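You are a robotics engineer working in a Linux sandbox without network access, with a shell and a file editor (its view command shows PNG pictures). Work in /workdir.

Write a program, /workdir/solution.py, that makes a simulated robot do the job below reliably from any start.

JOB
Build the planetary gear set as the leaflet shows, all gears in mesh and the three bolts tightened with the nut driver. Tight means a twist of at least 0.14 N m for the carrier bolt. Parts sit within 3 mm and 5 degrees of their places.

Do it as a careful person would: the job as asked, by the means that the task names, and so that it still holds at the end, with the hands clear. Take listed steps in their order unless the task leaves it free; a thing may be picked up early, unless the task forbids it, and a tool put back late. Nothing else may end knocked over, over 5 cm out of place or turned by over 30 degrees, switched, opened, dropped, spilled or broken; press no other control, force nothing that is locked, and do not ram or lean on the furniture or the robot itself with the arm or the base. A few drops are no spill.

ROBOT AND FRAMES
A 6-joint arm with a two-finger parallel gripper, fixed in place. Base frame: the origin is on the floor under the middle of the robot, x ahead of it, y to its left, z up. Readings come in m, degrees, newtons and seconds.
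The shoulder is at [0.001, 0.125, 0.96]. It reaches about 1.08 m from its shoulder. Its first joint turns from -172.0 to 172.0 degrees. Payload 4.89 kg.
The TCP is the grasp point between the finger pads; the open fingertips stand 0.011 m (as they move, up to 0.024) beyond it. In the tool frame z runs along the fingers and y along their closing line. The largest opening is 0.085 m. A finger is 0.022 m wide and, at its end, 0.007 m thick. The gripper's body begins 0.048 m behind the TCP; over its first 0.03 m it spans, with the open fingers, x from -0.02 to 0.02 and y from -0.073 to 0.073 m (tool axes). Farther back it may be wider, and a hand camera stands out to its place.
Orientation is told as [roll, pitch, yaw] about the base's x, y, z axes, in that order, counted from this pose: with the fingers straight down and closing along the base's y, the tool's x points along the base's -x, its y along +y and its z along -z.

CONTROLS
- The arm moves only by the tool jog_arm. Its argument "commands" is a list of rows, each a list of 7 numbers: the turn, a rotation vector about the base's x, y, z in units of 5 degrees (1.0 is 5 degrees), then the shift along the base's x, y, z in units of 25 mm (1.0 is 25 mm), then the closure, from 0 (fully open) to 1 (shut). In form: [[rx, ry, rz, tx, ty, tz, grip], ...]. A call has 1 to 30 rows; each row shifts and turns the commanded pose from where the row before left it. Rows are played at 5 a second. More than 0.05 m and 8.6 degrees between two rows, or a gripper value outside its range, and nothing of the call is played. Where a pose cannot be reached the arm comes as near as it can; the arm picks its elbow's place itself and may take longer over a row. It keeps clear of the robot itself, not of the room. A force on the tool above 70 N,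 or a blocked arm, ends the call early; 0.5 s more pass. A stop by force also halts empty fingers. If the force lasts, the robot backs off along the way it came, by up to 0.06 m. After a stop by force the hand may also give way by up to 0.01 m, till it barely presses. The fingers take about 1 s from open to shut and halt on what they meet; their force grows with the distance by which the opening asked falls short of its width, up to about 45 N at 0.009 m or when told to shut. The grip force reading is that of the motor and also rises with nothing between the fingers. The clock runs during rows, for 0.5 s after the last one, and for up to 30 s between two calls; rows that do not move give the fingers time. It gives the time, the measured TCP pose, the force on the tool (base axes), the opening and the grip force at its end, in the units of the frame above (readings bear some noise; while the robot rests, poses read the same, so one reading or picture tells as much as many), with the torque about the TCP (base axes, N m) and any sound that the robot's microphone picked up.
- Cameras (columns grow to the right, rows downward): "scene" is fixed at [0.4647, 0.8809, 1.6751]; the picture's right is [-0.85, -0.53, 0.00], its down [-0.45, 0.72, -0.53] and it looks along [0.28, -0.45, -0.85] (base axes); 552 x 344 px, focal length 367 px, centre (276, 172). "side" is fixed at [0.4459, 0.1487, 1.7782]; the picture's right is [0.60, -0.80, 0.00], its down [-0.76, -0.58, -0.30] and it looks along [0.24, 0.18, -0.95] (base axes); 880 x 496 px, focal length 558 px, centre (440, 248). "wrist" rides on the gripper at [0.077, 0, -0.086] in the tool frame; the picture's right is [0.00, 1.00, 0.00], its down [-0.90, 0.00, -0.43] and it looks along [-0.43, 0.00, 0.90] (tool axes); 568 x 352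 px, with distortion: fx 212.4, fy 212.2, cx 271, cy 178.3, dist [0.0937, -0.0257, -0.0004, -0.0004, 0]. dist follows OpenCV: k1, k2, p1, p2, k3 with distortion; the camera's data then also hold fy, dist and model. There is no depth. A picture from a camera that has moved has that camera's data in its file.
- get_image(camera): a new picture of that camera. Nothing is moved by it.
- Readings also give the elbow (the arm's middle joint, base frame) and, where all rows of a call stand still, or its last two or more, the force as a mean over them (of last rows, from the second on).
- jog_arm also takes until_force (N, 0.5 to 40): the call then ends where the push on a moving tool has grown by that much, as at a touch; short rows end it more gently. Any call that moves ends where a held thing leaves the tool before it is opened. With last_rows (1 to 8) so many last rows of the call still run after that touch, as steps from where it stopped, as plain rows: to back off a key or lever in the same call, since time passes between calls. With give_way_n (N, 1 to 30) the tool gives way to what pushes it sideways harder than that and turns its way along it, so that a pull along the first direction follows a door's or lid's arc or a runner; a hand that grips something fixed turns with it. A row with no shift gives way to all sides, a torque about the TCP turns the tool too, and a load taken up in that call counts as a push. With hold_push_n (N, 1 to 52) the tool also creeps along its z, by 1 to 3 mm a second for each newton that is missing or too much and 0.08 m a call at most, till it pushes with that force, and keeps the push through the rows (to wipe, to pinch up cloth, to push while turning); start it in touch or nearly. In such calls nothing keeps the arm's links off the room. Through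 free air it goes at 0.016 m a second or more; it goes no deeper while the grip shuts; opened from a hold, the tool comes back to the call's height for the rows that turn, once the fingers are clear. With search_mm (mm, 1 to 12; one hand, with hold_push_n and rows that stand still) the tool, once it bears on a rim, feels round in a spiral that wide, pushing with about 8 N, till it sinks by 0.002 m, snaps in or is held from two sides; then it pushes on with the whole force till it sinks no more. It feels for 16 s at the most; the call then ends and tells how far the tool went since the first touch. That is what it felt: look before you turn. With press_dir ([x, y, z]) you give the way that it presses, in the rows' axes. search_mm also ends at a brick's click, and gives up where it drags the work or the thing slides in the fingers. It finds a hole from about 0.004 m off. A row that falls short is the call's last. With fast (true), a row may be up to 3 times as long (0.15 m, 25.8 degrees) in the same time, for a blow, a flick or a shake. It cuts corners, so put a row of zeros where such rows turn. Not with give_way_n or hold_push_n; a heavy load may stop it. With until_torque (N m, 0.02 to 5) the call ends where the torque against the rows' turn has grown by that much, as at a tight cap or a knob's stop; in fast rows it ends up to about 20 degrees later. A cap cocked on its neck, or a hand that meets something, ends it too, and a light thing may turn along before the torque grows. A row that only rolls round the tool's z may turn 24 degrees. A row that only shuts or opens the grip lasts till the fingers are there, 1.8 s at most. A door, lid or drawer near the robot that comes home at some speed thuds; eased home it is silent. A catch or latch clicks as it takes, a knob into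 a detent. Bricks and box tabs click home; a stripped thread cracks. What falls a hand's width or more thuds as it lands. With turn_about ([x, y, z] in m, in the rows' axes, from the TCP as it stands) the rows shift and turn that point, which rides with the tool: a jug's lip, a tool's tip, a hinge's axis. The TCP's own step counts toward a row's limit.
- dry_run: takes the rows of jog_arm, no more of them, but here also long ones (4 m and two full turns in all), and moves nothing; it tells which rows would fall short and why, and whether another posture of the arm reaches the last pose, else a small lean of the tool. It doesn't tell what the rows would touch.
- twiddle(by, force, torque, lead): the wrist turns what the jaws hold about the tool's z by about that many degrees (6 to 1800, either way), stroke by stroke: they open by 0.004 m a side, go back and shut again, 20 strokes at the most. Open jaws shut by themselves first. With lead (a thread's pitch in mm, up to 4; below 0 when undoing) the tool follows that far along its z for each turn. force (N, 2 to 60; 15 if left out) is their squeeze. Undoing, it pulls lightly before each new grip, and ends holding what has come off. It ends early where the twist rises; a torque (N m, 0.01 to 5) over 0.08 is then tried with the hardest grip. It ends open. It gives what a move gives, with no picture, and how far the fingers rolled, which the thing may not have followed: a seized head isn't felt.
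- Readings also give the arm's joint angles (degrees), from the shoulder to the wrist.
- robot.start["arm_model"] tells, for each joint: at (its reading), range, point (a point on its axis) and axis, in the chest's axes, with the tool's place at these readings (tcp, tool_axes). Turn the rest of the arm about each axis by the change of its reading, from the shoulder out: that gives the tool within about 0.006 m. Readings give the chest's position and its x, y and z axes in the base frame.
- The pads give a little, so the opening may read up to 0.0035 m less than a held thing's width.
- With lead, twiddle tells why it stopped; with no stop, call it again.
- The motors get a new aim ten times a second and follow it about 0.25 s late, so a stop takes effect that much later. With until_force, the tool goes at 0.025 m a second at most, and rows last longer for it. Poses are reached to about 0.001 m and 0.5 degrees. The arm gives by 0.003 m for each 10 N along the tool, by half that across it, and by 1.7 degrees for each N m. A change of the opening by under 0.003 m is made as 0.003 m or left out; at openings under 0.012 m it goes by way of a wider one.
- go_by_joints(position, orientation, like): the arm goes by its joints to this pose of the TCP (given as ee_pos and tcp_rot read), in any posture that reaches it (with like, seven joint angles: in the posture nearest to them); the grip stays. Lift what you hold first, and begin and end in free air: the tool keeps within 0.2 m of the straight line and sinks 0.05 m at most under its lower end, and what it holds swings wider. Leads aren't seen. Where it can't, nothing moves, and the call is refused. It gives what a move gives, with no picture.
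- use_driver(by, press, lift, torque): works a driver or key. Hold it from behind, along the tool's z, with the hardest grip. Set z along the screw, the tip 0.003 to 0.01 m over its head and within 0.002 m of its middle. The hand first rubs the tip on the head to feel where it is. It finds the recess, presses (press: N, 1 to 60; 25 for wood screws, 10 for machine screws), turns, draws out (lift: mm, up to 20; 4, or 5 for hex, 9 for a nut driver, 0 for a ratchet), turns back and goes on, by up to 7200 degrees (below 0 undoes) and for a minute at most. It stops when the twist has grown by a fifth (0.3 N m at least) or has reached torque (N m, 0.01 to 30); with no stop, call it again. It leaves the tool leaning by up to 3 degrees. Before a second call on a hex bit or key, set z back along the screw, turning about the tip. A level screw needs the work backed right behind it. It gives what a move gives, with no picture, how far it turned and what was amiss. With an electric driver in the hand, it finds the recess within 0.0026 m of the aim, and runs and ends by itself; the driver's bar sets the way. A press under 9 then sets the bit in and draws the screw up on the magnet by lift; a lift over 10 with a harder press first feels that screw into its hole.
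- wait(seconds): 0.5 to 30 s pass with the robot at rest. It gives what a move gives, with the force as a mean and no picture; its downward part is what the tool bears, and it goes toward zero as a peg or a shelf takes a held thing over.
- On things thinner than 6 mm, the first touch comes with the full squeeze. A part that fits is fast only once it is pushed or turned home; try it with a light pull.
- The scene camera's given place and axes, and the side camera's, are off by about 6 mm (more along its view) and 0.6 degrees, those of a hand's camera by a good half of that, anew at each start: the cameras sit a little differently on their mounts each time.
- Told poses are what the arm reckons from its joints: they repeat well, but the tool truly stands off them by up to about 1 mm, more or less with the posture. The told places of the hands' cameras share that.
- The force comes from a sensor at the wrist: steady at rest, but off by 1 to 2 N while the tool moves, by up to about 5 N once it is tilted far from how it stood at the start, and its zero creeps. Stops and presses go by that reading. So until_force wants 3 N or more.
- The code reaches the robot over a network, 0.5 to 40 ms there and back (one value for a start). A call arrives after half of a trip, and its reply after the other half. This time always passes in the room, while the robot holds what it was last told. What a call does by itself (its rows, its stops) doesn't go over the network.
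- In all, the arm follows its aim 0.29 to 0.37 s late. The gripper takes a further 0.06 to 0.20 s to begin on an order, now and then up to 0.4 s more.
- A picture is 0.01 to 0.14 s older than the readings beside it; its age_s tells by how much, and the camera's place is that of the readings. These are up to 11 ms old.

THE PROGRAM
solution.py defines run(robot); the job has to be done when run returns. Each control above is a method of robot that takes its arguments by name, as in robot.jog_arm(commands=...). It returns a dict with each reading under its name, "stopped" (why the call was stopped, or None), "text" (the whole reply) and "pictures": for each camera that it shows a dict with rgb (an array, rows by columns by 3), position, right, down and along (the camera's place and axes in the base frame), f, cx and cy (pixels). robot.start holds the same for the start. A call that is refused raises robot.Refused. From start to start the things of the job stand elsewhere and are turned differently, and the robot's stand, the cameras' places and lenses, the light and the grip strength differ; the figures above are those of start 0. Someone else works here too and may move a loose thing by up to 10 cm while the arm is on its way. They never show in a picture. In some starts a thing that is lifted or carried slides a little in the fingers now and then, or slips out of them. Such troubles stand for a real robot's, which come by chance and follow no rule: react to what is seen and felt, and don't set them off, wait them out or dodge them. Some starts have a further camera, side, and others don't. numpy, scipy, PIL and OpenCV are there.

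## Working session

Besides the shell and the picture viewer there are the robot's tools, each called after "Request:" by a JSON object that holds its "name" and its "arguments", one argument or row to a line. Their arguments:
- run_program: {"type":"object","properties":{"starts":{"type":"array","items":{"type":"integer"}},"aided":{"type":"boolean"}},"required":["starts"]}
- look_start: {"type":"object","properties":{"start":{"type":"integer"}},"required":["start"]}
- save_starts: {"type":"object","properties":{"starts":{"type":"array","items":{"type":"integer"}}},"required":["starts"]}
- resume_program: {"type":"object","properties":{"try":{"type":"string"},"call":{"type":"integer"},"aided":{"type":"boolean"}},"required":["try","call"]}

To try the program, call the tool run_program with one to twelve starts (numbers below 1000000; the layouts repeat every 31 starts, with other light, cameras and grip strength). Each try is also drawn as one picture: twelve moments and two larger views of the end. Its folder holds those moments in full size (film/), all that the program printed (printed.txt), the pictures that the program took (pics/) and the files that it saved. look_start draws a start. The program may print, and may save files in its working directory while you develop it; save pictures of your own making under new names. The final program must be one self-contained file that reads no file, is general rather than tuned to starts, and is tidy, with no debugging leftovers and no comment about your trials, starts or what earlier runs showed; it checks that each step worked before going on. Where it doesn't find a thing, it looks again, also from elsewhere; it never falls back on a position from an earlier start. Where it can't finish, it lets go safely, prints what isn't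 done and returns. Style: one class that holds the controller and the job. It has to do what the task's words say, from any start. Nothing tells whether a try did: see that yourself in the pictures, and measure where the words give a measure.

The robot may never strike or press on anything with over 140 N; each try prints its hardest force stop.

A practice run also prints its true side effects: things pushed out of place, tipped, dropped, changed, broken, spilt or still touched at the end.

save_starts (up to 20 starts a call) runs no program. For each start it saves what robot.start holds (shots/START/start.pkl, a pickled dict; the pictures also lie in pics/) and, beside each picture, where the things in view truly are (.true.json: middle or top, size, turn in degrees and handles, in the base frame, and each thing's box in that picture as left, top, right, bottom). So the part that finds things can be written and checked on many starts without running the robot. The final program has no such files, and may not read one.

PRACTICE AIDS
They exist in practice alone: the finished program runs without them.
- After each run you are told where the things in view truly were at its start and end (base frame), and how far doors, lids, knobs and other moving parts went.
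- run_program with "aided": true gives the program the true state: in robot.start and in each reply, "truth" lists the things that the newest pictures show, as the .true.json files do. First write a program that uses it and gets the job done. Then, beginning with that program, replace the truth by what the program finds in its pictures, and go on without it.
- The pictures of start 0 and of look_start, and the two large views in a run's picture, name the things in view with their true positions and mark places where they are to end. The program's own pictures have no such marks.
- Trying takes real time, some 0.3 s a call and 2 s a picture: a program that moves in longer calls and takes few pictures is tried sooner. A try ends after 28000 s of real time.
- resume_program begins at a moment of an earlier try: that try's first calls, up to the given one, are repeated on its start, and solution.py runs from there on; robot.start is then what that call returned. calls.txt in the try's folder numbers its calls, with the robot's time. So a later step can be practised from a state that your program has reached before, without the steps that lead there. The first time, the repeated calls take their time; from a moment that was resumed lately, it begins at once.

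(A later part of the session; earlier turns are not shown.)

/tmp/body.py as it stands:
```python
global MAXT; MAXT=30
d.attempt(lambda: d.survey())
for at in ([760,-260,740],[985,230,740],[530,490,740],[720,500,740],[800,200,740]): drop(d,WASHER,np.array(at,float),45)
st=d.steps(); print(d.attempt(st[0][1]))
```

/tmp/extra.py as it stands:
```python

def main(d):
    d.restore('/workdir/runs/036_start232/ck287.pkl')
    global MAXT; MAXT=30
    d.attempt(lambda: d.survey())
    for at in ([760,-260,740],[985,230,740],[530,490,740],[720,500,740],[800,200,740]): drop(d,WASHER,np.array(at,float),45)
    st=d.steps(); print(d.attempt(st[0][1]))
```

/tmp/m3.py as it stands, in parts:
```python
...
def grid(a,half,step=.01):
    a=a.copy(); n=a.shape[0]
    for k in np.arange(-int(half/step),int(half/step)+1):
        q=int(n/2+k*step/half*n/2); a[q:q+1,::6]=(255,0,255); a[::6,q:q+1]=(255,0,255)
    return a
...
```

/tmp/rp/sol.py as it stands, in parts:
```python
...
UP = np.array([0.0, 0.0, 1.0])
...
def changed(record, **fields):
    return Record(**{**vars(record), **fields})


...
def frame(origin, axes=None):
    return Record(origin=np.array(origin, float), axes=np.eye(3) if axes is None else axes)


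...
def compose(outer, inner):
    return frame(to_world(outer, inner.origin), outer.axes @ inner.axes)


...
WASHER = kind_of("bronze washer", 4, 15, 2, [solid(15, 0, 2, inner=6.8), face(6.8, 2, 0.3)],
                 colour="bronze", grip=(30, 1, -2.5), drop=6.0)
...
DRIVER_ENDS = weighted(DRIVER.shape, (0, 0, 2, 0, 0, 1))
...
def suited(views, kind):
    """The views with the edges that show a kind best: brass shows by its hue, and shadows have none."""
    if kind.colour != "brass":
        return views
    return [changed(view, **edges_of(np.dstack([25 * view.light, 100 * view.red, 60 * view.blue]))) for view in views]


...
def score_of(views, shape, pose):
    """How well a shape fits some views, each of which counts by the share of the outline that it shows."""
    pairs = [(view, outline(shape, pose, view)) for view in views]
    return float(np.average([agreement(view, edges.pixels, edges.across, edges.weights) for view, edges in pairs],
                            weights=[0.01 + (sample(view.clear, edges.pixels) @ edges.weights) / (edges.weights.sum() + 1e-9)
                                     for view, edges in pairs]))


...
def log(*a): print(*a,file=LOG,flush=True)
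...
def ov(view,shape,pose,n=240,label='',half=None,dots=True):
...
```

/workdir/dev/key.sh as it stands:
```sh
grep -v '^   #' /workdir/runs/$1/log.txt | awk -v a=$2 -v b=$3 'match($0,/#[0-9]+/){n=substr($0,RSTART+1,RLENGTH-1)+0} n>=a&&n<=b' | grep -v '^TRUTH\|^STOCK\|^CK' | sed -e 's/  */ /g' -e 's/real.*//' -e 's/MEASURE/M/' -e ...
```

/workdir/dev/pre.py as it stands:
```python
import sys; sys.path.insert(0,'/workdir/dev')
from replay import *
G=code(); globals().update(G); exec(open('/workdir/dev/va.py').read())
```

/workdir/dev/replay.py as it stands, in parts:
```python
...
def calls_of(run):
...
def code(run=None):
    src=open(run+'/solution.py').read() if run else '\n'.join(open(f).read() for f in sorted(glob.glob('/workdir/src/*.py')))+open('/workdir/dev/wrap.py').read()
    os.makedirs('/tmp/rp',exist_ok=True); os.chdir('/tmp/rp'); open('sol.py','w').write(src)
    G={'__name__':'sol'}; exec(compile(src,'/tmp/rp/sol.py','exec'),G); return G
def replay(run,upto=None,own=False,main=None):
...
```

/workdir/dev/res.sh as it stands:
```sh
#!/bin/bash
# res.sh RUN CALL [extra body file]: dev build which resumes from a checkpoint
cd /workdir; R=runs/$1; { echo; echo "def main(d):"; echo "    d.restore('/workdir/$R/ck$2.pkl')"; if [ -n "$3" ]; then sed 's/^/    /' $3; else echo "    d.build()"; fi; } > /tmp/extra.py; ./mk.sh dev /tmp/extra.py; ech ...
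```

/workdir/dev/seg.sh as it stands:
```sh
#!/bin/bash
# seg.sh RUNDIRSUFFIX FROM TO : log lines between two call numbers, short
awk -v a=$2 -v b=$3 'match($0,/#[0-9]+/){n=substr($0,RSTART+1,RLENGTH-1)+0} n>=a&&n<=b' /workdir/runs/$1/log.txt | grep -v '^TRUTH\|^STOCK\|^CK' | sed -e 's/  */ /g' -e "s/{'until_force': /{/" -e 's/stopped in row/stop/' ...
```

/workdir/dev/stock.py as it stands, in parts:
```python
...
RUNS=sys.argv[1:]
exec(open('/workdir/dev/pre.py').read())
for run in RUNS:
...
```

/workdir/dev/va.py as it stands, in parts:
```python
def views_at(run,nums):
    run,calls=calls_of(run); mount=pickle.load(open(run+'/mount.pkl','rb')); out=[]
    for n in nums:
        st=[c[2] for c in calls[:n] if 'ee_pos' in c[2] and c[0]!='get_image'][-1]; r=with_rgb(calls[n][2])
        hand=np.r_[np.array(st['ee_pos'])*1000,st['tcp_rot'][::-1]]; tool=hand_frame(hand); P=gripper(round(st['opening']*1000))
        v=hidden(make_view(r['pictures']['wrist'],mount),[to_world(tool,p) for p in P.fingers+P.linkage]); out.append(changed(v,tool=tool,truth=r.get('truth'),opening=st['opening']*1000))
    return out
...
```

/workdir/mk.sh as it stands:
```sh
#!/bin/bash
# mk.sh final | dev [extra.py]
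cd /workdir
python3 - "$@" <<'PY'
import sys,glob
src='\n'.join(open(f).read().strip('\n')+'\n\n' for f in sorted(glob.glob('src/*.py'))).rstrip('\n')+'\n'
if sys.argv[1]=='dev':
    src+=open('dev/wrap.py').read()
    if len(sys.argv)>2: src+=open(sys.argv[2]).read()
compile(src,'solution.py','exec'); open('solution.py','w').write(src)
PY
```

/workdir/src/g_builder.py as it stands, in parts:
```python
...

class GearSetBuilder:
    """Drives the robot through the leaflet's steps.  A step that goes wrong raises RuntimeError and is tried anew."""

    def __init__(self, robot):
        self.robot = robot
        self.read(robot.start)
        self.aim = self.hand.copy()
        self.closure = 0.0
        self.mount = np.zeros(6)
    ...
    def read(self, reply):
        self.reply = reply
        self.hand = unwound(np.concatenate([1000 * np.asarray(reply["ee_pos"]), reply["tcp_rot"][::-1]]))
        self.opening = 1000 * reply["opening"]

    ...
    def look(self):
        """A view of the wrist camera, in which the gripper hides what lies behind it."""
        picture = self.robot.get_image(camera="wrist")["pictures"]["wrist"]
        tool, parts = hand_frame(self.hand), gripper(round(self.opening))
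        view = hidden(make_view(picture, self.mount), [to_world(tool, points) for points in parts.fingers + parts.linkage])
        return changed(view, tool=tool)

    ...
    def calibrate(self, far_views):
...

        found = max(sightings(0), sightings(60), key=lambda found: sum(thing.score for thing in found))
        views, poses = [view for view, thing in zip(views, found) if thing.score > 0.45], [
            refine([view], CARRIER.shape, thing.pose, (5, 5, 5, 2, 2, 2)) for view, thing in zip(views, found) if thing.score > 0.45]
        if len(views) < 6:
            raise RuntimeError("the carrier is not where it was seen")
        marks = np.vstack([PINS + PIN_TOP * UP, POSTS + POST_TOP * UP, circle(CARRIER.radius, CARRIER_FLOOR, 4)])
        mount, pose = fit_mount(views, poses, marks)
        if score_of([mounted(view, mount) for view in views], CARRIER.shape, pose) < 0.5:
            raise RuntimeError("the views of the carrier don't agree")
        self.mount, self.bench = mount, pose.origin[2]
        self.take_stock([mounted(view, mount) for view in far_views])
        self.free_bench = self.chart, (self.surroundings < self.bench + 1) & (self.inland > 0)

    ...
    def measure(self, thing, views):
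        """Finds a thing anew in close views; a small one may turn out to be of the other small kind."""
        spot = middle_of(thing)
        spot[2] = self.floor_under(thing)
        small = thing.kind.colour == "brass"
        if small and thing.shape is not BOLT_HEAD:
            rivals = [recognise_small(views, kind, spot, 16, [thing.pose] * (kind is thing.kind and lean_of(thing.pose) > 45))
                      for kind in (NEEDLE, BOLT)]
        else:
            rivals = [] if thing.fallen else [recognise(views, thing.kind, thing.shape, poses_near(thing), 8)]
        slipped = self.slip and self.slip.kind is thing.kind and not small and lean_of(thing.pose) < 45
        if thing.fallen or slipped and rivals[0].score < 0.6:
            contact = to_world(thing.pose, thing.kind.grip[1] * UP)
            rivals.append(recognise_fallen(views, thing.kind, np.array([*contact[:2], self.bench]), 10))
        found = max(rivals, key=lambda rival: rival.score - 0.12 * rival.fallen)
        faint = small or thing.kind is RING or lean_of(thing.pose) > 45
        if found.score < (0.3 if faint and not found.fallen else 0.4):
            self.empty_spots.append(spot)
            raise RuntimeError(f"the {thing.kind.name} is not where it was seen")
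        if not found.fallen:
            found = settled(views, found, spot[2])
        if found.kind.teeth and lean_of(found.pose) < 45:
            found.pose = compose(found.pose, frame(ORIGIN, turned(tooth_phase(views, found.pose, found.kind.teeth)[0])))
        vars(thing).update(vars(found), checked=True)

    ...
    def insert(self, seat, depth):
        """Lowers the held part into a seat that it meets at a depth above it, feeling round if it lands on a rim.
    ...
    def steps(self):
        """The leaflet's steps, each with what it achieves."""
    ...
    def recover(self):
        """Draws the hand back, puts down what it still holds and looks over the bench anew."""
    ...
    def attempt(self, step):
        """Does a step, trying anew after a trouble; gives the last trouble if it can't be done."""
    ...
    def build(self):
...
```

View /tmp/o.png

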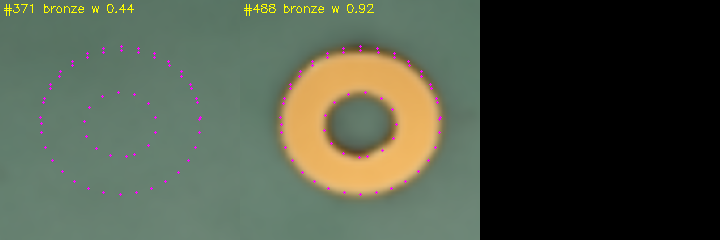

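```bash
cd /workdir && cat > /tmp/t.py <<'E'
import sys; sys.path.insert(0,'/workdir/dev')
from replay import *
import collections
R=collections.defaultdict(list)
def main(d):
    G=type(d).look.__globals__; B=G['GearSetBuilder']; old=B.measure
    def m(s,thing,views):
        old(s,thing,views)
        r=G['score_of'](G['suited'](views[-1:],thing.kind),thing.shape,thing.pose)
        R[thing.kind.name,s.held.kind.name if s.held else ''].append(round(r/thing.score,2))
    B.measure=m; d.build()
for run in sys.argv[1:]: replay(run,own=True,main=main)
print('; '.join('%s/%s %s'%(k[0][:8],k[1][:6],sorted(v)[:3]) for k,v in R.items()))
E
(timeout 570 python3 /tmp/t.py 032_start219 032_start226 > /tmp/a.txt 2>&1 &  timeout 570 python3 /tmp/t.py 032_start225 032_start124 > /tmp/b.txt 2>&1; wait); tail -4 /tmp/a.txt /tmp/b.txt 2>&1 || (tail -n 4 /tmp/a.txt; tail -n 4 /tmp/b.txt)
```

```text
tail: option used in invalid context -- 4
The gear set is built and its bolts are tight.
The gear set is built and its bolts are tight.
bronze w/ [0.9, 1.0, 1.0]; carrier/bronze [0.85, 0.93, 0.94]; needle b/ [0.91, 0.93, 0.95]; carrier/needle [1.0, 1.0, 1.0]; planet g/ [1.01, 1.02, 1.02]; carrier/planet [0.75, 0.94, 0.97]; sun gear/ [1.0, 1.29, 1.52]; carrier/sun ge [0.98, 1.01]; ring gea/ [0.98, 1.01]; carrier/ring g [1.02, 1.04]; carrier / [0.99, 1.0, 1.01]; carrier/carrie [0.48, 0.51]; bolt/ [0.81, 0.91, 0.94]; wooden b/bolt [0.95, 0.96, 0.96]; carrier/bolt [0.96, 0.98, 0.98]; nut driv/ [1.0, 1.0, 1.0]; carrier/nut dr [0.97, 0.98, 1.02]; driver's/nut dr [0.96, 1.02, 1.03]; thrust b/ [1.03, 1.04]; carrier/thrust [0.96, 1.04]
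The gear set is built and its bolts are tight.
The gear set is built and its bolts are tight.
bronze w/ [0.94, 0.96, 0.96]; carrier/bronze [0.65, 0.93, 0.93]; needle b/ [0.95, 0.95, 0.96]; carrier/needle [0.96, 0.97, 1.02]; planet g/ [1.03, 1.04, 1.04]; carrier/planet [0.53, 0.96, 0.99]; sun gear/ [1.22, 1.3]; carrier/sun ge [1.02, 1.03]; ring gea/ [0.9, 0.97]; carrier/ring g [0.88, 1.0]; carrier / [0.94, 0.99, 1.03]; carrier/carrie [0.56, 0.6]; bolt/ [0.92, 0.94, 0.95]; wooden b/bolt [0.94, 0.96, 0.98]; carrier/bolt [0.94, 0.97, 1.0]; nut driv/ [1.0, 1.0, 1.0]; carrier/nut dr [0.97, 0.99, 1.01]; driver's/nut dr [1.01, 1.04, 1.05]; thrust b/ [1.01, 1.03]; carrier/thrust [0.97, 1.02]
```

```bash
cd /workdir && python3 - <<'E'
import sys
sys.path.insert(0,'dev'); from ed import *
p='src/g_builder.py'
sub(p,'''        if found.score < (0.3 if faint and not found.fallen else 0.4):
''','''        gone = score_of(suited(views[-1:], found.kind), found.shape, found.pose) < 0.2 * found.score
        if gone or found.score < (0.3 if faint and not found.fallen else 0.4):
''')
E
bash dev/res.sh 036_start232 287 /tmp/body.py
```

```text
runs/036_start232
```

Request:
{"name": "resume_program", "arguments": {
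  "try": "runs/040_start232",
  "call": 313,
  "aided": true
}}

```text
start 232: the program ran to its end; ended at 1185 s after 250 calls; force stops 0; side effects: gs washer2 is still touched; picture: runs/047_start232/film.png
truly, at the start (base frame, m): planet carrier middle [0.606, 0.268, 0.757], turned 177.0 degrees; bronze thrust washer middle [0.569, 0.565, 0.759], turned -89.0 degrees; bronze thrust washer middle [0.57, 0.517, 0.759], turned -89.0 degrees; bronze thrust washer middle [0.57, 0.469, 0.759], turned -89.0 degrees; bronze thrust washer middle [0.571, 0.421, 0.759], turned -89.0 degrees; needle bearing middle [0.431, 0.551, 0.749], turned -153.0 degrees; planet gear middle [0.485, 0.326, 0.749], turned 76.0 degrees; needle bearing middle [0.783, 0.407, 0.749], turned -36.0 degrees; planet gear middle [0.585, -0.189, 0.749], turned -129.0 degrees; needle bearing middle [0.42, 0.428, 0.749], turned 37.0 degrees; planet gear middle [0.525, -0.12, 0.749], turned -176.0 degrees; sun gear middle [0.665, 0.404, 0.768], turned -53.0 degrees; ring gear middle [0.645, 0.077, 0.756], turned -54.0 degrees; carrier plate middle [0.799, 0.581, 0.75], turned 84.0 degrees; thrust bearing middle [0.479, -0.002, 0.745], turned -140.0 degrees; carrier bolt middle [0.473, 0.143, 0.747], turned 28.0 degrees
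truly, at the end (base frame, m): planet carrier middle [0.606, 0.268, 0.757], turned 177.0 degrees; bronze thrust washer middle [0.564, 0.271, 0.751], turned 142.0 degrees; bronze thrust washer middle [0.628, 0.303, 0.751], turned -119.0 degrees; bronze thrust washer middle [0.76, -0.271, 0.762], turned -100.0 degrees; bronze thrust washer middle [0.606, 0.268, 0.751], turned -113.0 degrees; needle bearing middle [0.431, 0.551, 0.749], turned -153.0 degrees; planet gear middle [0.485, 0.326, 0.749], turned 76.0 degrees; needle bearing middle [0.783, 0.407, 0.749], turned -36.0 degrees; planet gear middle [0.585, -0.189, 0.749], turned -129.0 degrees; needle bearing middle [0.42, 0.428, 0.749], turned 37.0 degrees; planet gear middle [0.525, -0.12, 0.749], turned -176.0 degrees; sun gear middle [0.665, 0.404, 0.768], turned -53.0 degrees; ring gear middle [0.645, 0.077, 0.756], turned -54.0 degrees; carrier plate middle [0.799, 0.581, 0.75], turned 84.0 degrees; thrust bearing middle [0.479, -0.002, 0.745], turned -140.0 degrees; carrier bolt middle [0.473, 0.143, 0.747], turned 28.0 degrees
hifted(d.landing(unwound(hand)),height*UP)); d.let_go(14); d.robot.wait(seconds=2)
    ~~~~~~~~^^^^^^^^^^^^^^^^^^^^^^^^^^^^^^^^^^^^^^^^^^^^^
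  File "solution.py", line 1159, in travel
    raise RuntimeError("there is no way for the arm to a pose")
RuntimeError: there is no way for the arm to a pose
```

```bash
cd /workdir && grep "PICK\|TROUBLE\|DROP\|jog \(2[6-9]\|30\) .* 7[67][0-9]\.[0-9 ]*\] \[\|limit" runs/047_start232/log.txt | sed 's/  */ /g; s/F \[.*op/op/' | cut -c1-120; sed -i 's/\[760,-260,740\],\[985,230,740\],//' /tmp/body.py; bash dev/res.sh 036_start232 287 /tmp/body.py
```

```text
DROPTEST bronze washer [ 760. -260. 740.]
TROUBLE #324 RuntimeError('there is no bronze washer in sight that the fingers can take') in ['<lambda>', 'take']
TROUBLE #371 RuntimeError('the bronze washer is not where it was seen') in ['<lambda>', 'take', 'approach', 'measure', '
PICK #419 bronze washer fit cost 0.1 [ 700.16 -181.14 763.49 -12. 0. 0. ] 42
 #431 jog 28 t=983 [ 699.4 -181.1 769.2] [-11.7 -0.3 0.1] op 29.6 20.2 
TROUBLE #435 RuntimeError('test drop') in ['step']
PICK #483 bronze washer fit cost 0.1 [ 759.22 -261.58 763.49 -24. 0. 0. ] 42
 #495 jog 27 t=1115 [ 759.2 -261.6 769. ] [-23.8 0. 0.1] opped in row 19: the held thing left the tool 
 #504 jog 28 t=1131 [ 758.9 -261.6 769.5] [-24. 0. 0.] op 24.1 0.1 
 #513 jog 28 t=1148 [ 759.2 -261.1 769. ] [-24. -0.2 0.1] op 29.3 18.4 
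DROPTEST result bronze washer None
DROPTEST bronze washer [985. 230. 740.]
PICK #523 bronze washer fit cost 0.0 [ 760.39 -270.03 763.49 -21.19 0. 0. ] 42
 #535 jog 27 t=1184 [ 760.7 -270.3 769.2] [-21.2 0. 0.1] op 29.3 19.2 
runs/036_start232
```

Request:
{"name": "resume_program", "arguments": {
  "try": "runs/040_start232",
  "call": 313,
  "aided": true
}}

```text
start 232: the program ran to its end; ended at 1086 s after 191 calls; force stops 0; side effects: none; picture: runs/048_start232/film.png
truly, at the start (base frame, m): planet carrier middle [0.606, 0.268, 0.757], turned 177.0 degrees; bronze thrust washer middle [0.569, 0.565, 0.759], turned -89.0 degrees; bronze thrust washer middle [0.57, 0.517, 0.759], turned -89.0 degrees; bronze thrust washer middle [0.57, 0.469, 0.759], turned -89.0 degrees; bronze thrust washer middle [0.571, 0.421, 0.759], turned -89.0 degrees; needle bearing middle [0.431, 0.551, 0.749], turned -153.0 degrees; planet gear middle [0.485, 0.326, 0.749], turned 76.0 degrees; needle bearing middle [0.783, 0.407, 0.749], turned -36.0 degrees; planet gear middle [0.585, -0.189, 0.749], turned -129.0 degrees; needle bearing middle [0.42, 0.428, 0.749], turned 37.0 degrees; planet gear middle [0.525, -0.12, 0.749], turned -176.0 degrees; sun gear middle [0.665, 0.404, 0.768], turned -53.0 degrees; ring gear middle [0.645, 0.077, 0.756], turned -54.0 degrees; carrier plate middle [0.799, 0.581, 0.75], turned 84.0 degrees; thrust bearing middle [0.479, -0.002, 0.745], turned -140.0 degrees; carrier bolt middle [0.473, 0.143, 0.747], turned 28.0 degrees
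truly, at the end (base frame, m): planet carrier middle [0.606, 0.268, 0.757], turned 177.0 degrees; bronze thrust washer middle [0.564, 0.271, 0.751], turned 142.0 degrees; bronze thrust washer middle [0.628, 0.303, 0.751], turned -119.0 degrees; bronze thrust washer middle [0.545, 0.494, 0.75], turned -61.0 degrees; bronze thrust washer middle [0.606, 0.268, 0.751], turned -113.0 degrees; needle bearing middle [0.431, 0.551, 0.749], turned -153.0 degrees; planet gear middle [0.485, 0.326, 0.749], turned 76.0 degrees; needle bearing middle [0.783, 0.407, 0.749], turned -36.0 degrees; planet gear middle [0.585, -0.189, 0.749], turned -129.0 degrees; needle bearing middle [0.42, 0.428, 0.749], turned 37.0 degrees; planet gear middle [0.525, -0.12, 0.749], turned -176.0 degrees; sun gear middle [0.665, 0.404, 0.768], turned -53.0 degrees; ring gear middle [0.645, 0.077, 0.756], turned -54.0 degrees; carrier plate middle [0.799, 0.581, 0.75], turned 84.0 degrees; thrust bearing middle [0.479, -0.002, 0.745], turned -140.0 degrees; carrier bolt middle [0.473, 0.143, 0.747], turned 28.0 degrees
le "solution.py", line 1121, in follow
    if not self.play([*path, path[-1]]):
           ~~~~~~~~~^^^^^^^^^^^^^^^^^^^
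  File "solution.py", line 1109, in play
    raise RuntimeError(f"the {self.slip.kind.name} slipped out of the fingers")
RuntimeError: the bronze washer slipped out of the fingers
```

```bash
cd /workdir && grep "PICK\|TROUBLE\|DROP\|jog \(2[6-9]\|30\) .* 7[67][0-9]\.[0-9 ]*\] \[\|limit" runs/048_start232/log.txt | sed 's/  */ /g; s/F \[.*op/op/' | cut -c1-120;  grep "^   #" runs/048_start232/log.txt | tail -4 | sed 's/  */ /g' | cut -c1-170; bash dev/res.sh 036_start232 287; cat > /tmp/body.py <<'E'
d.slip=Record(kind=WASHER,place=np.array([560,490,740.]))
d.attempt(lambda: d.recover())
st=d.steps(); print(d.attempt(st[0][1]))
E
bash dev/res.sh 036_start232 287 /tmp/body.py
```

```text
DROPTEST bronze washer [530. 490. 740.]
TROUBLE #324 RuntimeError('there is no bronze washer in sight that the fingers can take') in ['<lambda>', 'take']
TROUBLE #371 RuntimeError('the bronze washer is not where it was seen') in ['<lambda>', 'take', 'approach', 'measure', '
TROUBLE #413 RuntimeError('there is no bronze washer in sight that the fingers can take') in ['<lambda>', 'take']
PICK #462 bronze washer fit cost 0.1 [ 700.04 -181.35 763.49 -12. 0. 0. ] 42
 #474 jog 28 t=1076 [ 699.8 -181.1 769.2] [-12. 0.2 -0.3] op 29.6 21.0 
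 #474 jog 28 t=1076 [ 699.8 -181.1 769.2] [-12. 0.2 -0.3] F [-0.1, 0.3, -1.6] M [-0.03, -0.02, 0.0] op 29.6 21.0 
 #475 jog 3 t=1078 [ 699.7 -181.2 784.5] [-12. 0.2 -0.3] F [-0.2, 0.3, -1.4] M [-0.03, -0.03, -0.03] op 29.6 20.3 
 #476 jog 30 t=1084 [529.5 490.7 810.2] [45.9 0.3 0. ] F [-0.7, -0.1, -0.7] M [0.05, -0.09, -0.01] op 29.6 20.0 
 #477 jog 2 t=1086 [529.5 490.6 808.1] [45.9 0.3 0. ] F [-0.4, 0.3, -0.3] M [-0.03, -0.06, 0.0] op 22.7 0.0 stopped in row 2: the held thing left the tool 
runs/036_start232
runs/036_start232
```

Request:
{"name": "resume_program", "arguments": {
  "try": "runs/048_start232",
  "call": 504,
  "aided": true
}}

```text
start 232: the program ran to its end; ended at 1208 s after 59 calls; force stops 0; side effects: none; picture: runs/049_start232/film.png
truly, at the start (base frame, m): planet carrier middle [0.606, 0.268, 0.757], turned 177.0 degrees; bronze thrust washer middle [0.569, 0.565, 0.759], turned -89.0 degrees; bronze thrust washer middle [0.57, 0.517, 0.759], turned -89.0 degrees; bronze thrust washer middle [0.57, 0.469, 0.759], turned -89.0 degrees; bronze thrust washer middle [0.571, 0.421, 0.759], turned -89.0 degrees; needle bearing middle [0.431, 0.551, 0.749], turned -153.0 degrees; planet gear middle [0.485, 0.326, 0.749], turned 76.0 degrees; needle bearing middle [0.783, 0.407, 0.749], turned -36.0 degrees; planet gear middle [0.585, -0.189, 0.749], turned -129.0 degrees; needle bearing middle [0.42, 0.428, 0.749], turned 37.0 degrees; planet gear middle [0.525, -0.12, 0.749], turned -176.0 degrees; sun gear middle [0.665, 0.404, 0.768], turned -53.0 degrees; ring gear middle [0.645, 0.077, 0.756], turned -54.0 degrees; carrier plate middle [0.799, 0.581, 0.75], turned 84.0 degrees; thrust bearing middle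 [0.479, -0.002, 0.745], turned -140.0 degrees; carrier bolt middle [0.473, 0.143, 0.747], turned 28.0 degrees
truly, at the end (base frame, m): planet carrier middle [0.606, 0.268, 0.757], turned 177.0 degrees; bronze thrust washer middle [0.564, 0.271, 0.751], turned 142.0 degrees; bronze thrust washer middle [0.628, 0.303, 0.751], turned -118.0 degrees; bronze thrust washer middle [0.545, 0.494, 0.75], turned -61.0 degrees; bronze thrust washer middle [0.606, 0.268, 0.751], turned -113.0 degrees; needle bearing middle [0.431, 0.551, 0.749], turned -153.0 degrees; planet gear middle [0.485, 0.326, 0.749], turned 76.0 degrees; needle bearing middle [0.783, 0.407, 0.749], turned -36.0 degrees; planet gear middle [0.585, -0.189, 0.749], turned -129.0 degrees; needle bearing middle [0.628, 0.303, 0.761], turned 18.0 degrees; planet gear middle [0.525, -0.12, 0.749], turned -176.0 degrees; sun gear middle [0.665, 0.404, 0.768], turned -53.0 degrees; ring gear middle [0.645, 0.077, 0.756], turned -54.0 degrees; carrier plate middle [0.799, 0.581, 0.75], turned 84.0 degrees; thrust bearing middle [0.479, -0.002, 0.745], turned -140.0 degrees; carrier bolt middle [0.473, 0.143, 0.747], turned 28.0 degrees
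None
```

```bash
cd /workdir && sed -i 's/d.attempt(lambda: d.recover())/d.recover()/' /tmp/body.py; bash dev/res.sh 036_start232 287 /tmp/body.py
```

```text
runs/036_start232
```

Request:
{"name": "resume_program", "arguments": {
  "try": "runs/048_start232",
  "call": 504,
  "aided": true
}}

```text
start 232: the program ran to its end; ended at 1276 s after 100 calls; force stops 0; side effects: none; picture: runs/050_start232/film.png
truly, at the start (base frame, m): planet carrier middle [0.606, 0.268, 0.757], turned 177.0 degrees; bronze thrust washer middle [0.569, 0.565, 0.759], turned -89.0 degrees; bronze thrust washer middle [0.57, 0.517, 0.759], turned -89.0 degrees; bronze thrust washer middle [0.57, 0.469, 0.759], turned -89.0 degrees; bronze thrust washer middle [0.571, 0.421, 0.759], turned -89.0 degrees; needle bearing middle [0.431, 0.551, 0.749], turned -153.0 degrees; planet gear middle [0.485, 0.326, 0.749], turned 76.0 degrees; needle bearing middle [0.783, 0.407, 0.749], turned -36.0 degrees; planet gear middle [0.585, -0.189, 0.749], turned -129.0 degrees; needle bearing middle [0.42, 0.428, 0.749], turned 37.0 degrees; planet gear middle [0.525, -0.12, 0.749], turned -176.0 degrees; sun gear middle [0.665, 0.404, 0.768], turned -53.0 degrees; ring gear middle [0.645, 0.077, 0.756], turned -54.0 degrees; carrier plate middle [0.799, 0.581, 0.75], turned 84.0 degrees; thrust bearing middle [0.479, -0.002, 0.745], turned -140.0 degrees; carrier bolt middle [0.473, 0.143, 0.747], turned 28.0 degrees
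truly, at the end (base frame, m): planet carrier middle [0.606, 0.268, 0.757], turned 177.0 degrees; bronze thrust washer middle [0.564, 0.271, 0.751], turned 142.0 degrees; bronze thrust washer middle [0.628, 0.303, 0.751], turned -119.0 degrees; bronze thrust washer middle [0.624, 0.232, 0.751], turned -78.0 degrees; bronze thrust washer middle [0.606, 0.268, 0.751], turned -113.0 degrees; needle bearing middle [0.431, 0.551, 0.749], turned -153.0 degrees; planet gear middle [0.485, 0.326, 0.749], turned 76.0 degrees; needle bearing middle [0.783, 0.407, 0.749], turned -36.0 degrees; planet gear middle [0.585, -0.189, 0.749], turned -129.0 degrees; needle bearing middle [0.42, 0.428, 0.749], turned 37.0 degrees; planet gear middle [0.525, -0.12, 0.749], turned -176.0 degrees; sun gear middle [0.665, 0.404, 0.768], turned -53.0 degrees; ring gear middle [0.645, 0.077, 0.756], turned -54.0 degrees; carrier plate middle [0.799, 0.581, 0.75], turned 84.0 degrees; thrust bearing middle [0.479, -0.002, 0.745], turned -140.0 degrees; carrier bolt middle [0.473, 0.143, 0.747], turned 28.0 degrees
None
```

```bash
cd /workdir && grep "PICK\|TROUBLE\|DROP\|jog \(2[6-9]\|30\) .* 7[67][0-9]\.[0-9 ]*\] \[\|limit\|SITS" runs/050_start232/log.txt | sed 's/  */ /g; s/F \[.*op/op/' | cut -c1-120; bash dev/key.sh 036_start233 700 730 170; bash dev/key.sh 036_start244 672 770 150 | grep -v "^M #"
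```

```text
PICK #342 bronze washer move cost 245.4 [544.37 493.94 775.66 24. 25. 0. ] 36
PICK #364 bronze washer fit cost 0.1 [681.24 511.35 763.49 33.64 0. 0. ] 42
 #376 jog 28 t=1262 [680.9 511.4 769. ] [33.3 -0.2 0.1] op 29.6 18.7 
SITS #386 bronze washer True 0.92 gap 0.5 
M #710 nut driver 0.63 [722.56 198.07 825.25] moved [-0.93 -0.09 4.47] lean 0.0 spin 0.0 
PICK #710 nut driver fit cost 0.1 [722.56 198.07 831.48 12. 0. 0. ] 42
GRIP #719 nut driver [ 0.14 0. 95.88] change [-0.29 -0.15 4.13] [ 0.1 -0.01 -0. ] score 0.35 
M #719 carrier 0.56 [671.98 390.03 757.75] moved [0.29 0.36 0.41] lean 0.0 spin 112.9 TRUE d=[0.98 0.03 0.75] tilt 0 dyaw 1.9
STROKE #722 False level 11.9 [630.42 396.08 868.13] 
GRIP #723 nut driver [ 3.23 0. 96.18] change [3.1 0. 0.3] [ 0. 2.06 -0. ] score 0.17 
STROKE #726 False level 8.3 [630.42 396.08 868.43] 
GRIP #727 nut driver [ 1.08 0. 100.15] change [-2.15 0. 3.97] [-0. -1.47 0. ] score 0.28 
TROUBLE #727 ('the nut driver has shifted in the fingers') in ['tighten']
PICK #680 nut driver fit cost 0.0 [830.5 30.88 830.44 -0. 0. 0. ] 42
GRIP #689 nut driver [ 1.21 0. 94.95] change [ 0.69 -0.15 4.26] [ 0.1 0.62 -0. ] score 0.40 
STROKE #692 False level 5.2 [763.96 271.33 866.16] 
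GRIP #693 nut driver [ 0.86 0. 94.84] change [-0.35 0. -0.11] [-0. -0.23 0. ] score 0.33 
STROKE #696 False level 11.0 [763.96 271.33 866.05] 
GRIP #697 nut driver [ 1.8 0. 94.47] change [ 0.94 0. -0.37] [0. 0.64 0. ] score 0.40 
STROKE #700 False level 10.8 [763.96 271.33 865.68] 
GRIP #701 nut driver [ 0.44 0. 94.89] change [-1.36 0. 0.42] [-0. -0.93 -0. ] score 0.31 
STROKE #704 False level 9.6 [765.26 271.33 866.1 ] 
GRIP #705 nut driver [ 2.25 0. 94.51] change [ 1.81 0. -0.38] [ 0. 1.23 -0. ] score 0.35 
STROKE #708 False level 2.2 [764.61 272.45 865.72] 
GRIP #709 nut driver [ 0.57 0. 94.55] change [-1.68 0. 0.04] [ 0. -1.15 0. ] score 0.30 
STROKE #712 False level 8.1 [764.61 272.45 865.76] 
GRIP #713 nut driver [ 1.96 0. 94.73] change [1.39 0. 0.18] [0. 0.95 0. ] score 0.34 
STROKE #716 True level 0.8 [764.61 272.45 865.94] 
TIGHT #725 True level 0.8
GRIP #730 nut driver [ 1.92 0. 94.92] change [-0.04 0. 0.19] [ 0. -0.04 0. ] score 0.48 
STROKE #733 False level 4.9 [734.4 205.16 866.13] 
GRIP #734 nut driver [ 2.72 0. 94.35] change [ 0.81 0. -0.58] [ 0. 0.57 -0. ] score 0.42 
STROKE #737 False level 11.4 [734.4 205.16 865.56] 
GRIP #738 nut driver [ 3.14 0. 94.65] change [0.41 0. 0.31] [-0. 0.28 0. ] score 0.40 
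STROKE #741 False level 10.5 [734.4 205.16 865.86] 
GRIP #742 nut driver [ 1.95 0. 94.3 ] change [-1.19 0. -0.36] [-0. -0.81 -0. ] score 0.41 
STROKE #745 False level 3.1 [734.4 205.16 865.51] 
GRIP #746 nut driver [ 2.01 0. 94.09] change [ 0.06 0. -0.21] [-0. 0.04 0. ] score 0.41 
STROKE #749 False level 9.4 [734.4 205.16 865.3 ] 
GRIP #750 nut driver [ 1.71 0. 94.47] change [-0.31 0. 0.38] [-0. -0.21 0. ] score 0.37 
STROKE #753 False level 8.3 [734.4 205.16 865.68] 
GRIP #754 nut driver [ 0.96 0. 94.19] change [-0.74 0. -0.28] [-0. -0.51 -0. ] score 0.30 
STROKE #757 False level 9.3 [734.4 205.16 865.4 ] 
GRIP #758 nut driver [-5.48 0. 93.78] change [-6.44 0. -0.41] [-0. -4.4 -0. ] score 0.24 
STROKE #761 False level 9.8 [734.4 205.16 864.99] 
GRIP #762 nut driver [-9.37 0. 93.76] change [-3.89 0. -0.02] [-0. -2.66 -0. ] score 0.31 
STROKE #765 False level 9.8 [735.7 205.16 864.97] 
GRIP #766 nut driver [-8.78 0. 93.55] change [ 0.59 0. -0.21] [ 0. 0.4 -0. ] score 0.34 
TROUBLE #766 ('the nut driver has shifted in the fingers') in ['tighten']
GRIP #770 nut driver [-9.13 0. 93.59] change [-0.35 0. 0.04] [-0. -0.24 -0. ] score 0.25 
```

```bash
cd /workdir && cat > dev/drv.py <<'E'
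import glob,re,sys,numpy as np
for f in sorted(sum([glob.glob('runs/%s_*/log.txt'%r) for r in sys.argv[1:]],[])):
    L=open(f).read()
    P=[round(float(x.split()[2]),1) for x in re.findall(r'PICK #\d+ nut driver fit cost [\d.]+ \[(.*?)\]',L)]
    G=np.array([[float(v) for v in a.split()]+[float(b)] for a,b in re.findall(r'GRIP #\d+ nut driver \[(.*?)\].*score ([-\d.]+)',L)])
    G=G[G[:,2]>70]
    T=re.findall(r'TIGHT #\d+ (\w)\w+ level ([-\d.]+)',L)
    print(f[5:-8],P,'reach %.1f±%.1f x sd %.1f score %.2f'%(np.median(G[:,2]),G[:,2].std(),G[:,0].std(),np.median(G[:,3])),'strokes',L.count('STROKE'),' '.join(a+b for a,b in T))
E
python3 dev/drv.py 032 036
```

```text
032_start124 [830.7, 830.7, 830.7] reach 91.4±1.0 x sd 1.8 score 0.14 strokes 33 
032_start219 [831.0] reach 90.4±0.5 x sd 0.9 score 0.30 strokes 22 
032_start220 [831.3] reach 90.6±0.4 x sd 0.6 score 0.27 strokes 22 
032_start224 [830.6] reach 89.6±0.5 x sd 1.0 score 0.29 strokes 22 
032_start225 [830.2] reach 89.3±0.5 x sd 0.4 score 0.20 strokes 24 
032_start226 [829.7, 829.7] reach 97.1±3.9 x sd 0.6 score 0.16 strokes 23 
032_start227 [830.4] reach 91.3±0.3 x sd 0.4 score 0.17 strokes 22 
032_start228 [831.5] reach 90.5±0.5 x sd 0.6 score 0.29 strokes 21 
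036_start221 [830.9, 830.9] reach 97.8±0.6 x sd 0.5 score 0.22 strokes 21 T1.0 T0.9 T0.7
036_start222 [831.3, 831.3] reach 92.3±1.3 x sd 1.4 score 0.28 strokes 23 F8.0 F7.3 T0.8 T1.2 T1.1
036_start229 [831.2, 831.2] reach 90.6±0.3 x sd 0.4 score 0.34 strokes 23 T0.1 T0.5 F6.9 T0.2
036_start232 [831.2, 831.2, 831.2] reach 96.9±1.2 x sd 0.6 score 0.34 strokes 21 T1.5 T1.9 T1.6
036_start233 [831.5, 831.5, 831.5] reach 97.1±2.8 x sd 1.7 score 0.29 strokes 22 F7.3 T-0.6 T0.9 T0.7
036_start235 [830.8, 830.8] reach 90.4±2.8 x sd 7.2 score 0.19 strokes 23 F6.6 T0.4 T6.0 F6.6 T-0.0
036_start243 [831.4, 831.4] reach 94.5±0.3 x sd 1.0 score 0.28 strokes 21 T1.2 T1.1 T1.1
036_start244 [830.4, 830.4, 830.4] reach 94.1±2.0 x sd 3.7 score 0.34 strokes 24 T0.8 T0.1 T1.0
```

```bash
cd /workdir && bash dev/key.sh 036_start235 700 850 120 | grep -v "^M #" | sed 's/change.*score/score/' | paste - - | cut -c1-170; n=$(grep "TIGHT.*True level 6.0" runs/036_start235/log.txt | sed 's/TIGHT #\([0-9]*\).*/\1/'); bash dev/seg.sh 036_start235 $((n-9)) $n 170
```

```text
GRIP #705 nut driver [-0.49 0. 91.26] score 0.51 	STROKE #708 False level 11.2 [587.94 631.1 862.81] 
GRIP #709 nut driver [-1.18 0. 91.16] score 0.19 	STROKE #712 False level 10.7 [587.94 631.1 862.71] 
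GRIP #713 nut driver [-1.4 0. 91.38] score 0.07 	STROKE #716 False level 2.8 [587.94 631.1 862.93] 
GRIP #717 nut driver [-0.81 0. 91.04] score 0.26 	STROKE #720 False level 8.8 [587.94 631.1 862.59] 
GRIP #721 nut driver [-0.87 0. 90.82] score 0.18 	STROKE #724 False level 8.5 [587.94 631.1 862.36] 
GRIP #725 nut driver [-0.85 0. 90.94] score 0.17 	STROKE #728 False level 0.7 [587.94 631.1 862.49] 
GRIP #729 nut driver [-1.28 0. 90.98] score 0.18 	STROKE #732 True level 7.3 [587.94 631.1 862.53] 
TIGHT #745 False level 6.6	GRIP #746 nut driver [-0.73 0. 91. ] score 0.38 
STROKE #749 True level 0.4 [587.94 631.1 862.55] 	TIGHT #754 True level 0.4
GRIP #759 nut driver [-1.07 0. 90.8 ] score 0.45 	STROKE #762 False level 11.4 [541.52 575.78 862.35] 
GRIP #763 nut driver [-1.67 0. 90.8 ] score 0.21 	STROKE #766 False level 10.7 [541.52 575.78 862.35] 
GRIP #767 nut driver [17.58 0. 85.96] score 0.12 	STROKE #770 False level 15.9 [541.52 575.78 857.51] 
GRIP #771 nut driver [17.92 0. 85.18] score 0.04 	STROKE #774 False level 14.6 [541.52 575.78 856.73] 
GRIP #775 nut driver [-1.05 0. 90.13] score 0.22 	STROKE #778 False level 1.9 [542.82 575.78 861.68] 
GRIP #779 nut driver [17.05 0. 82.77] score 0.17 	STROKE #782 False level 15.8 [542.82 575.78 854.32] 
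GRIP #783 nut driver [11.01 0. 85.02] score 0.27 	STROKE #786 True level 11.0 [542.82 575.78 856.57] 
TIGHT #791 True level 6.0	GRIP #796 nut driver [-0.2 0. 90.4] score 0.46 
STROKE #799 False level 12.8 [613.49 563.28 861.95] 	GRIP #800 nut driver [-0.61 0. 90.02] score 0.12 
STROKE #803 False level 12.5 [613.49 563.28 861.57] 	GRIP #804 nut driver [-0.33 0. 90.25] score 0.18 
STROKE #807 False level 3.3 [613.49 563.28 861.8 ] 	GRIP #808 nut driver [-1.31 0. 90.2 ] score 0.16 
STROKE #811 False level 9.4 [613.49 563.28 861.75] 	GRIP #812 nut driver [15.49 0. 83.63] score 0.22 
STROKE #815 False level 14.8 [613.49 563.28 855.18] 	GRIP #816 nut driver [15.79 0. 83.34] score 0.30 
STROKE #819 False level 7.7 [613.49 563.28 854.89] 	GRIP #820 nut driver [-1.59 0. 90.21] score 0.14 
STROKE #823 True level 7.2 [613.49 563.28 861.76] 	TIGHT #836 False level 6.6
GRIP #837 nut driver [-0.39 0. 90.68] score 0.14 	STROKE #840 True level -0.0 [613.49 563.28 862.23] 
TIGHT #845 True level -0.0	GRIP #847 nut driver [-0.75 0. 90.54] score 0.34 
 #782 30 {'hold_push_n': 12.0, 'until_torque': 0.1} [541.5 575.3 870.1] [-98.2 -0.4 -0.7] F [-4.3, -2.3, 10.6] M [-0.25, 0.41, 0.03] op 29.6 39.9 
STROKE #782 False level 15.8 [542.82 575.78 854.32] real 2650s
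GRIP #783 nut driver [11.01 0. 85.02] change [-6.04 0. 2.26] [-0. -4.88 0. ] score 0.27 
 #784 2 [543.1 575.2 872.9] [-98.2 -0.1 0.4] F [0.6, -0.2, -0.5] M [0.03, 0.08, 0.0] op 29.6 39.8 
 #785 17 [543.6 576.1 873.1] [-158.1 0.1 0.4] F [-0.2, -0.1, 0.0] M [0.04, -0.04, 0.0] op 29.6 39.6 
 #786 30 {'hold_push_n': 12.0, 'until_torque': 0.1} [542.3 575. 867.6] [-42.8 0.5 -0.4] F [-0.2, -0.3, -0.2] M [0.05, -0.05, 0.01] op 29.6 39.7 stop 26: the torque grew b
STROKE #786 True level 11.0 [542.82 575.78 856.57] real 2691s
 #787 3 {6} [541.8 574.8 862.4] [-42.5 0.4 -0.4] F [-0.3, -0.5, 4.6] M [-0.02, 0.06, 0.01] op 29.6 40.0 
 #788 3 [541.5 575. 862.4] [-45.3 0.2 -0.3] F [-1.3, -0.3, 4.6] M [-0.07, -0.12, 0.15] op 29.6 39.7 
 #789 3 [541.8 575.2 862.4] [-47.8 0.3 -0.6] F [-2.6, -0.2, 4.5] M [-0.08, -0.1, 0.23] op 29.6 39.5 
 #790 3 [541.8 575.8 862.6] [-51.1 0.1 -0.5] F [-2.5, 0.4, 5.0] M [-0.15, -0.12, 0.28] op 29.6 39.9 
 #791 2 [542.3 575.4 862.6] [-48.5 0.5 -0.6] F [-1.0, 0.1, 4.7] M [-0.06, 0.13, 0.01] op 29.6 39.9 
TIGHT #791 True level 6.0
```

```bash
cd /workdir && cat > /tmp/t.py <<'E'
exec(open('/workdir/dev/pre.py').read())
ims=[]
for run,ns in (('036_start235',(759,763,767,812)),('032_start226',None),('036_start244',(758,762)),('036_start233',(723,727)),('032_start124',None),('032_start227',None)):
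    import re
    if ns is None:
        A=re.findall(r'GRIP #(\d+) nut',open(calls_of(run)[0]+'/log.txt').read()); ns=[int(A[2])]+[int(A[-4])]*(run[-3:]=='226')
    for n,v in zip(ns,views_at(run,ns)):
        g=frame(91*UP,np.diag([1,-1,-1.]))
        ims.append(ov(changed(v,clear=v.clear*0+1),DRIVER_ENDS,compose(v.tool,g),n=300,label='%s %d'%(run[-3:],n),half=110))
grid(ims,4)
E
python3 /tmp/t.py
```

```text
(no output)
```

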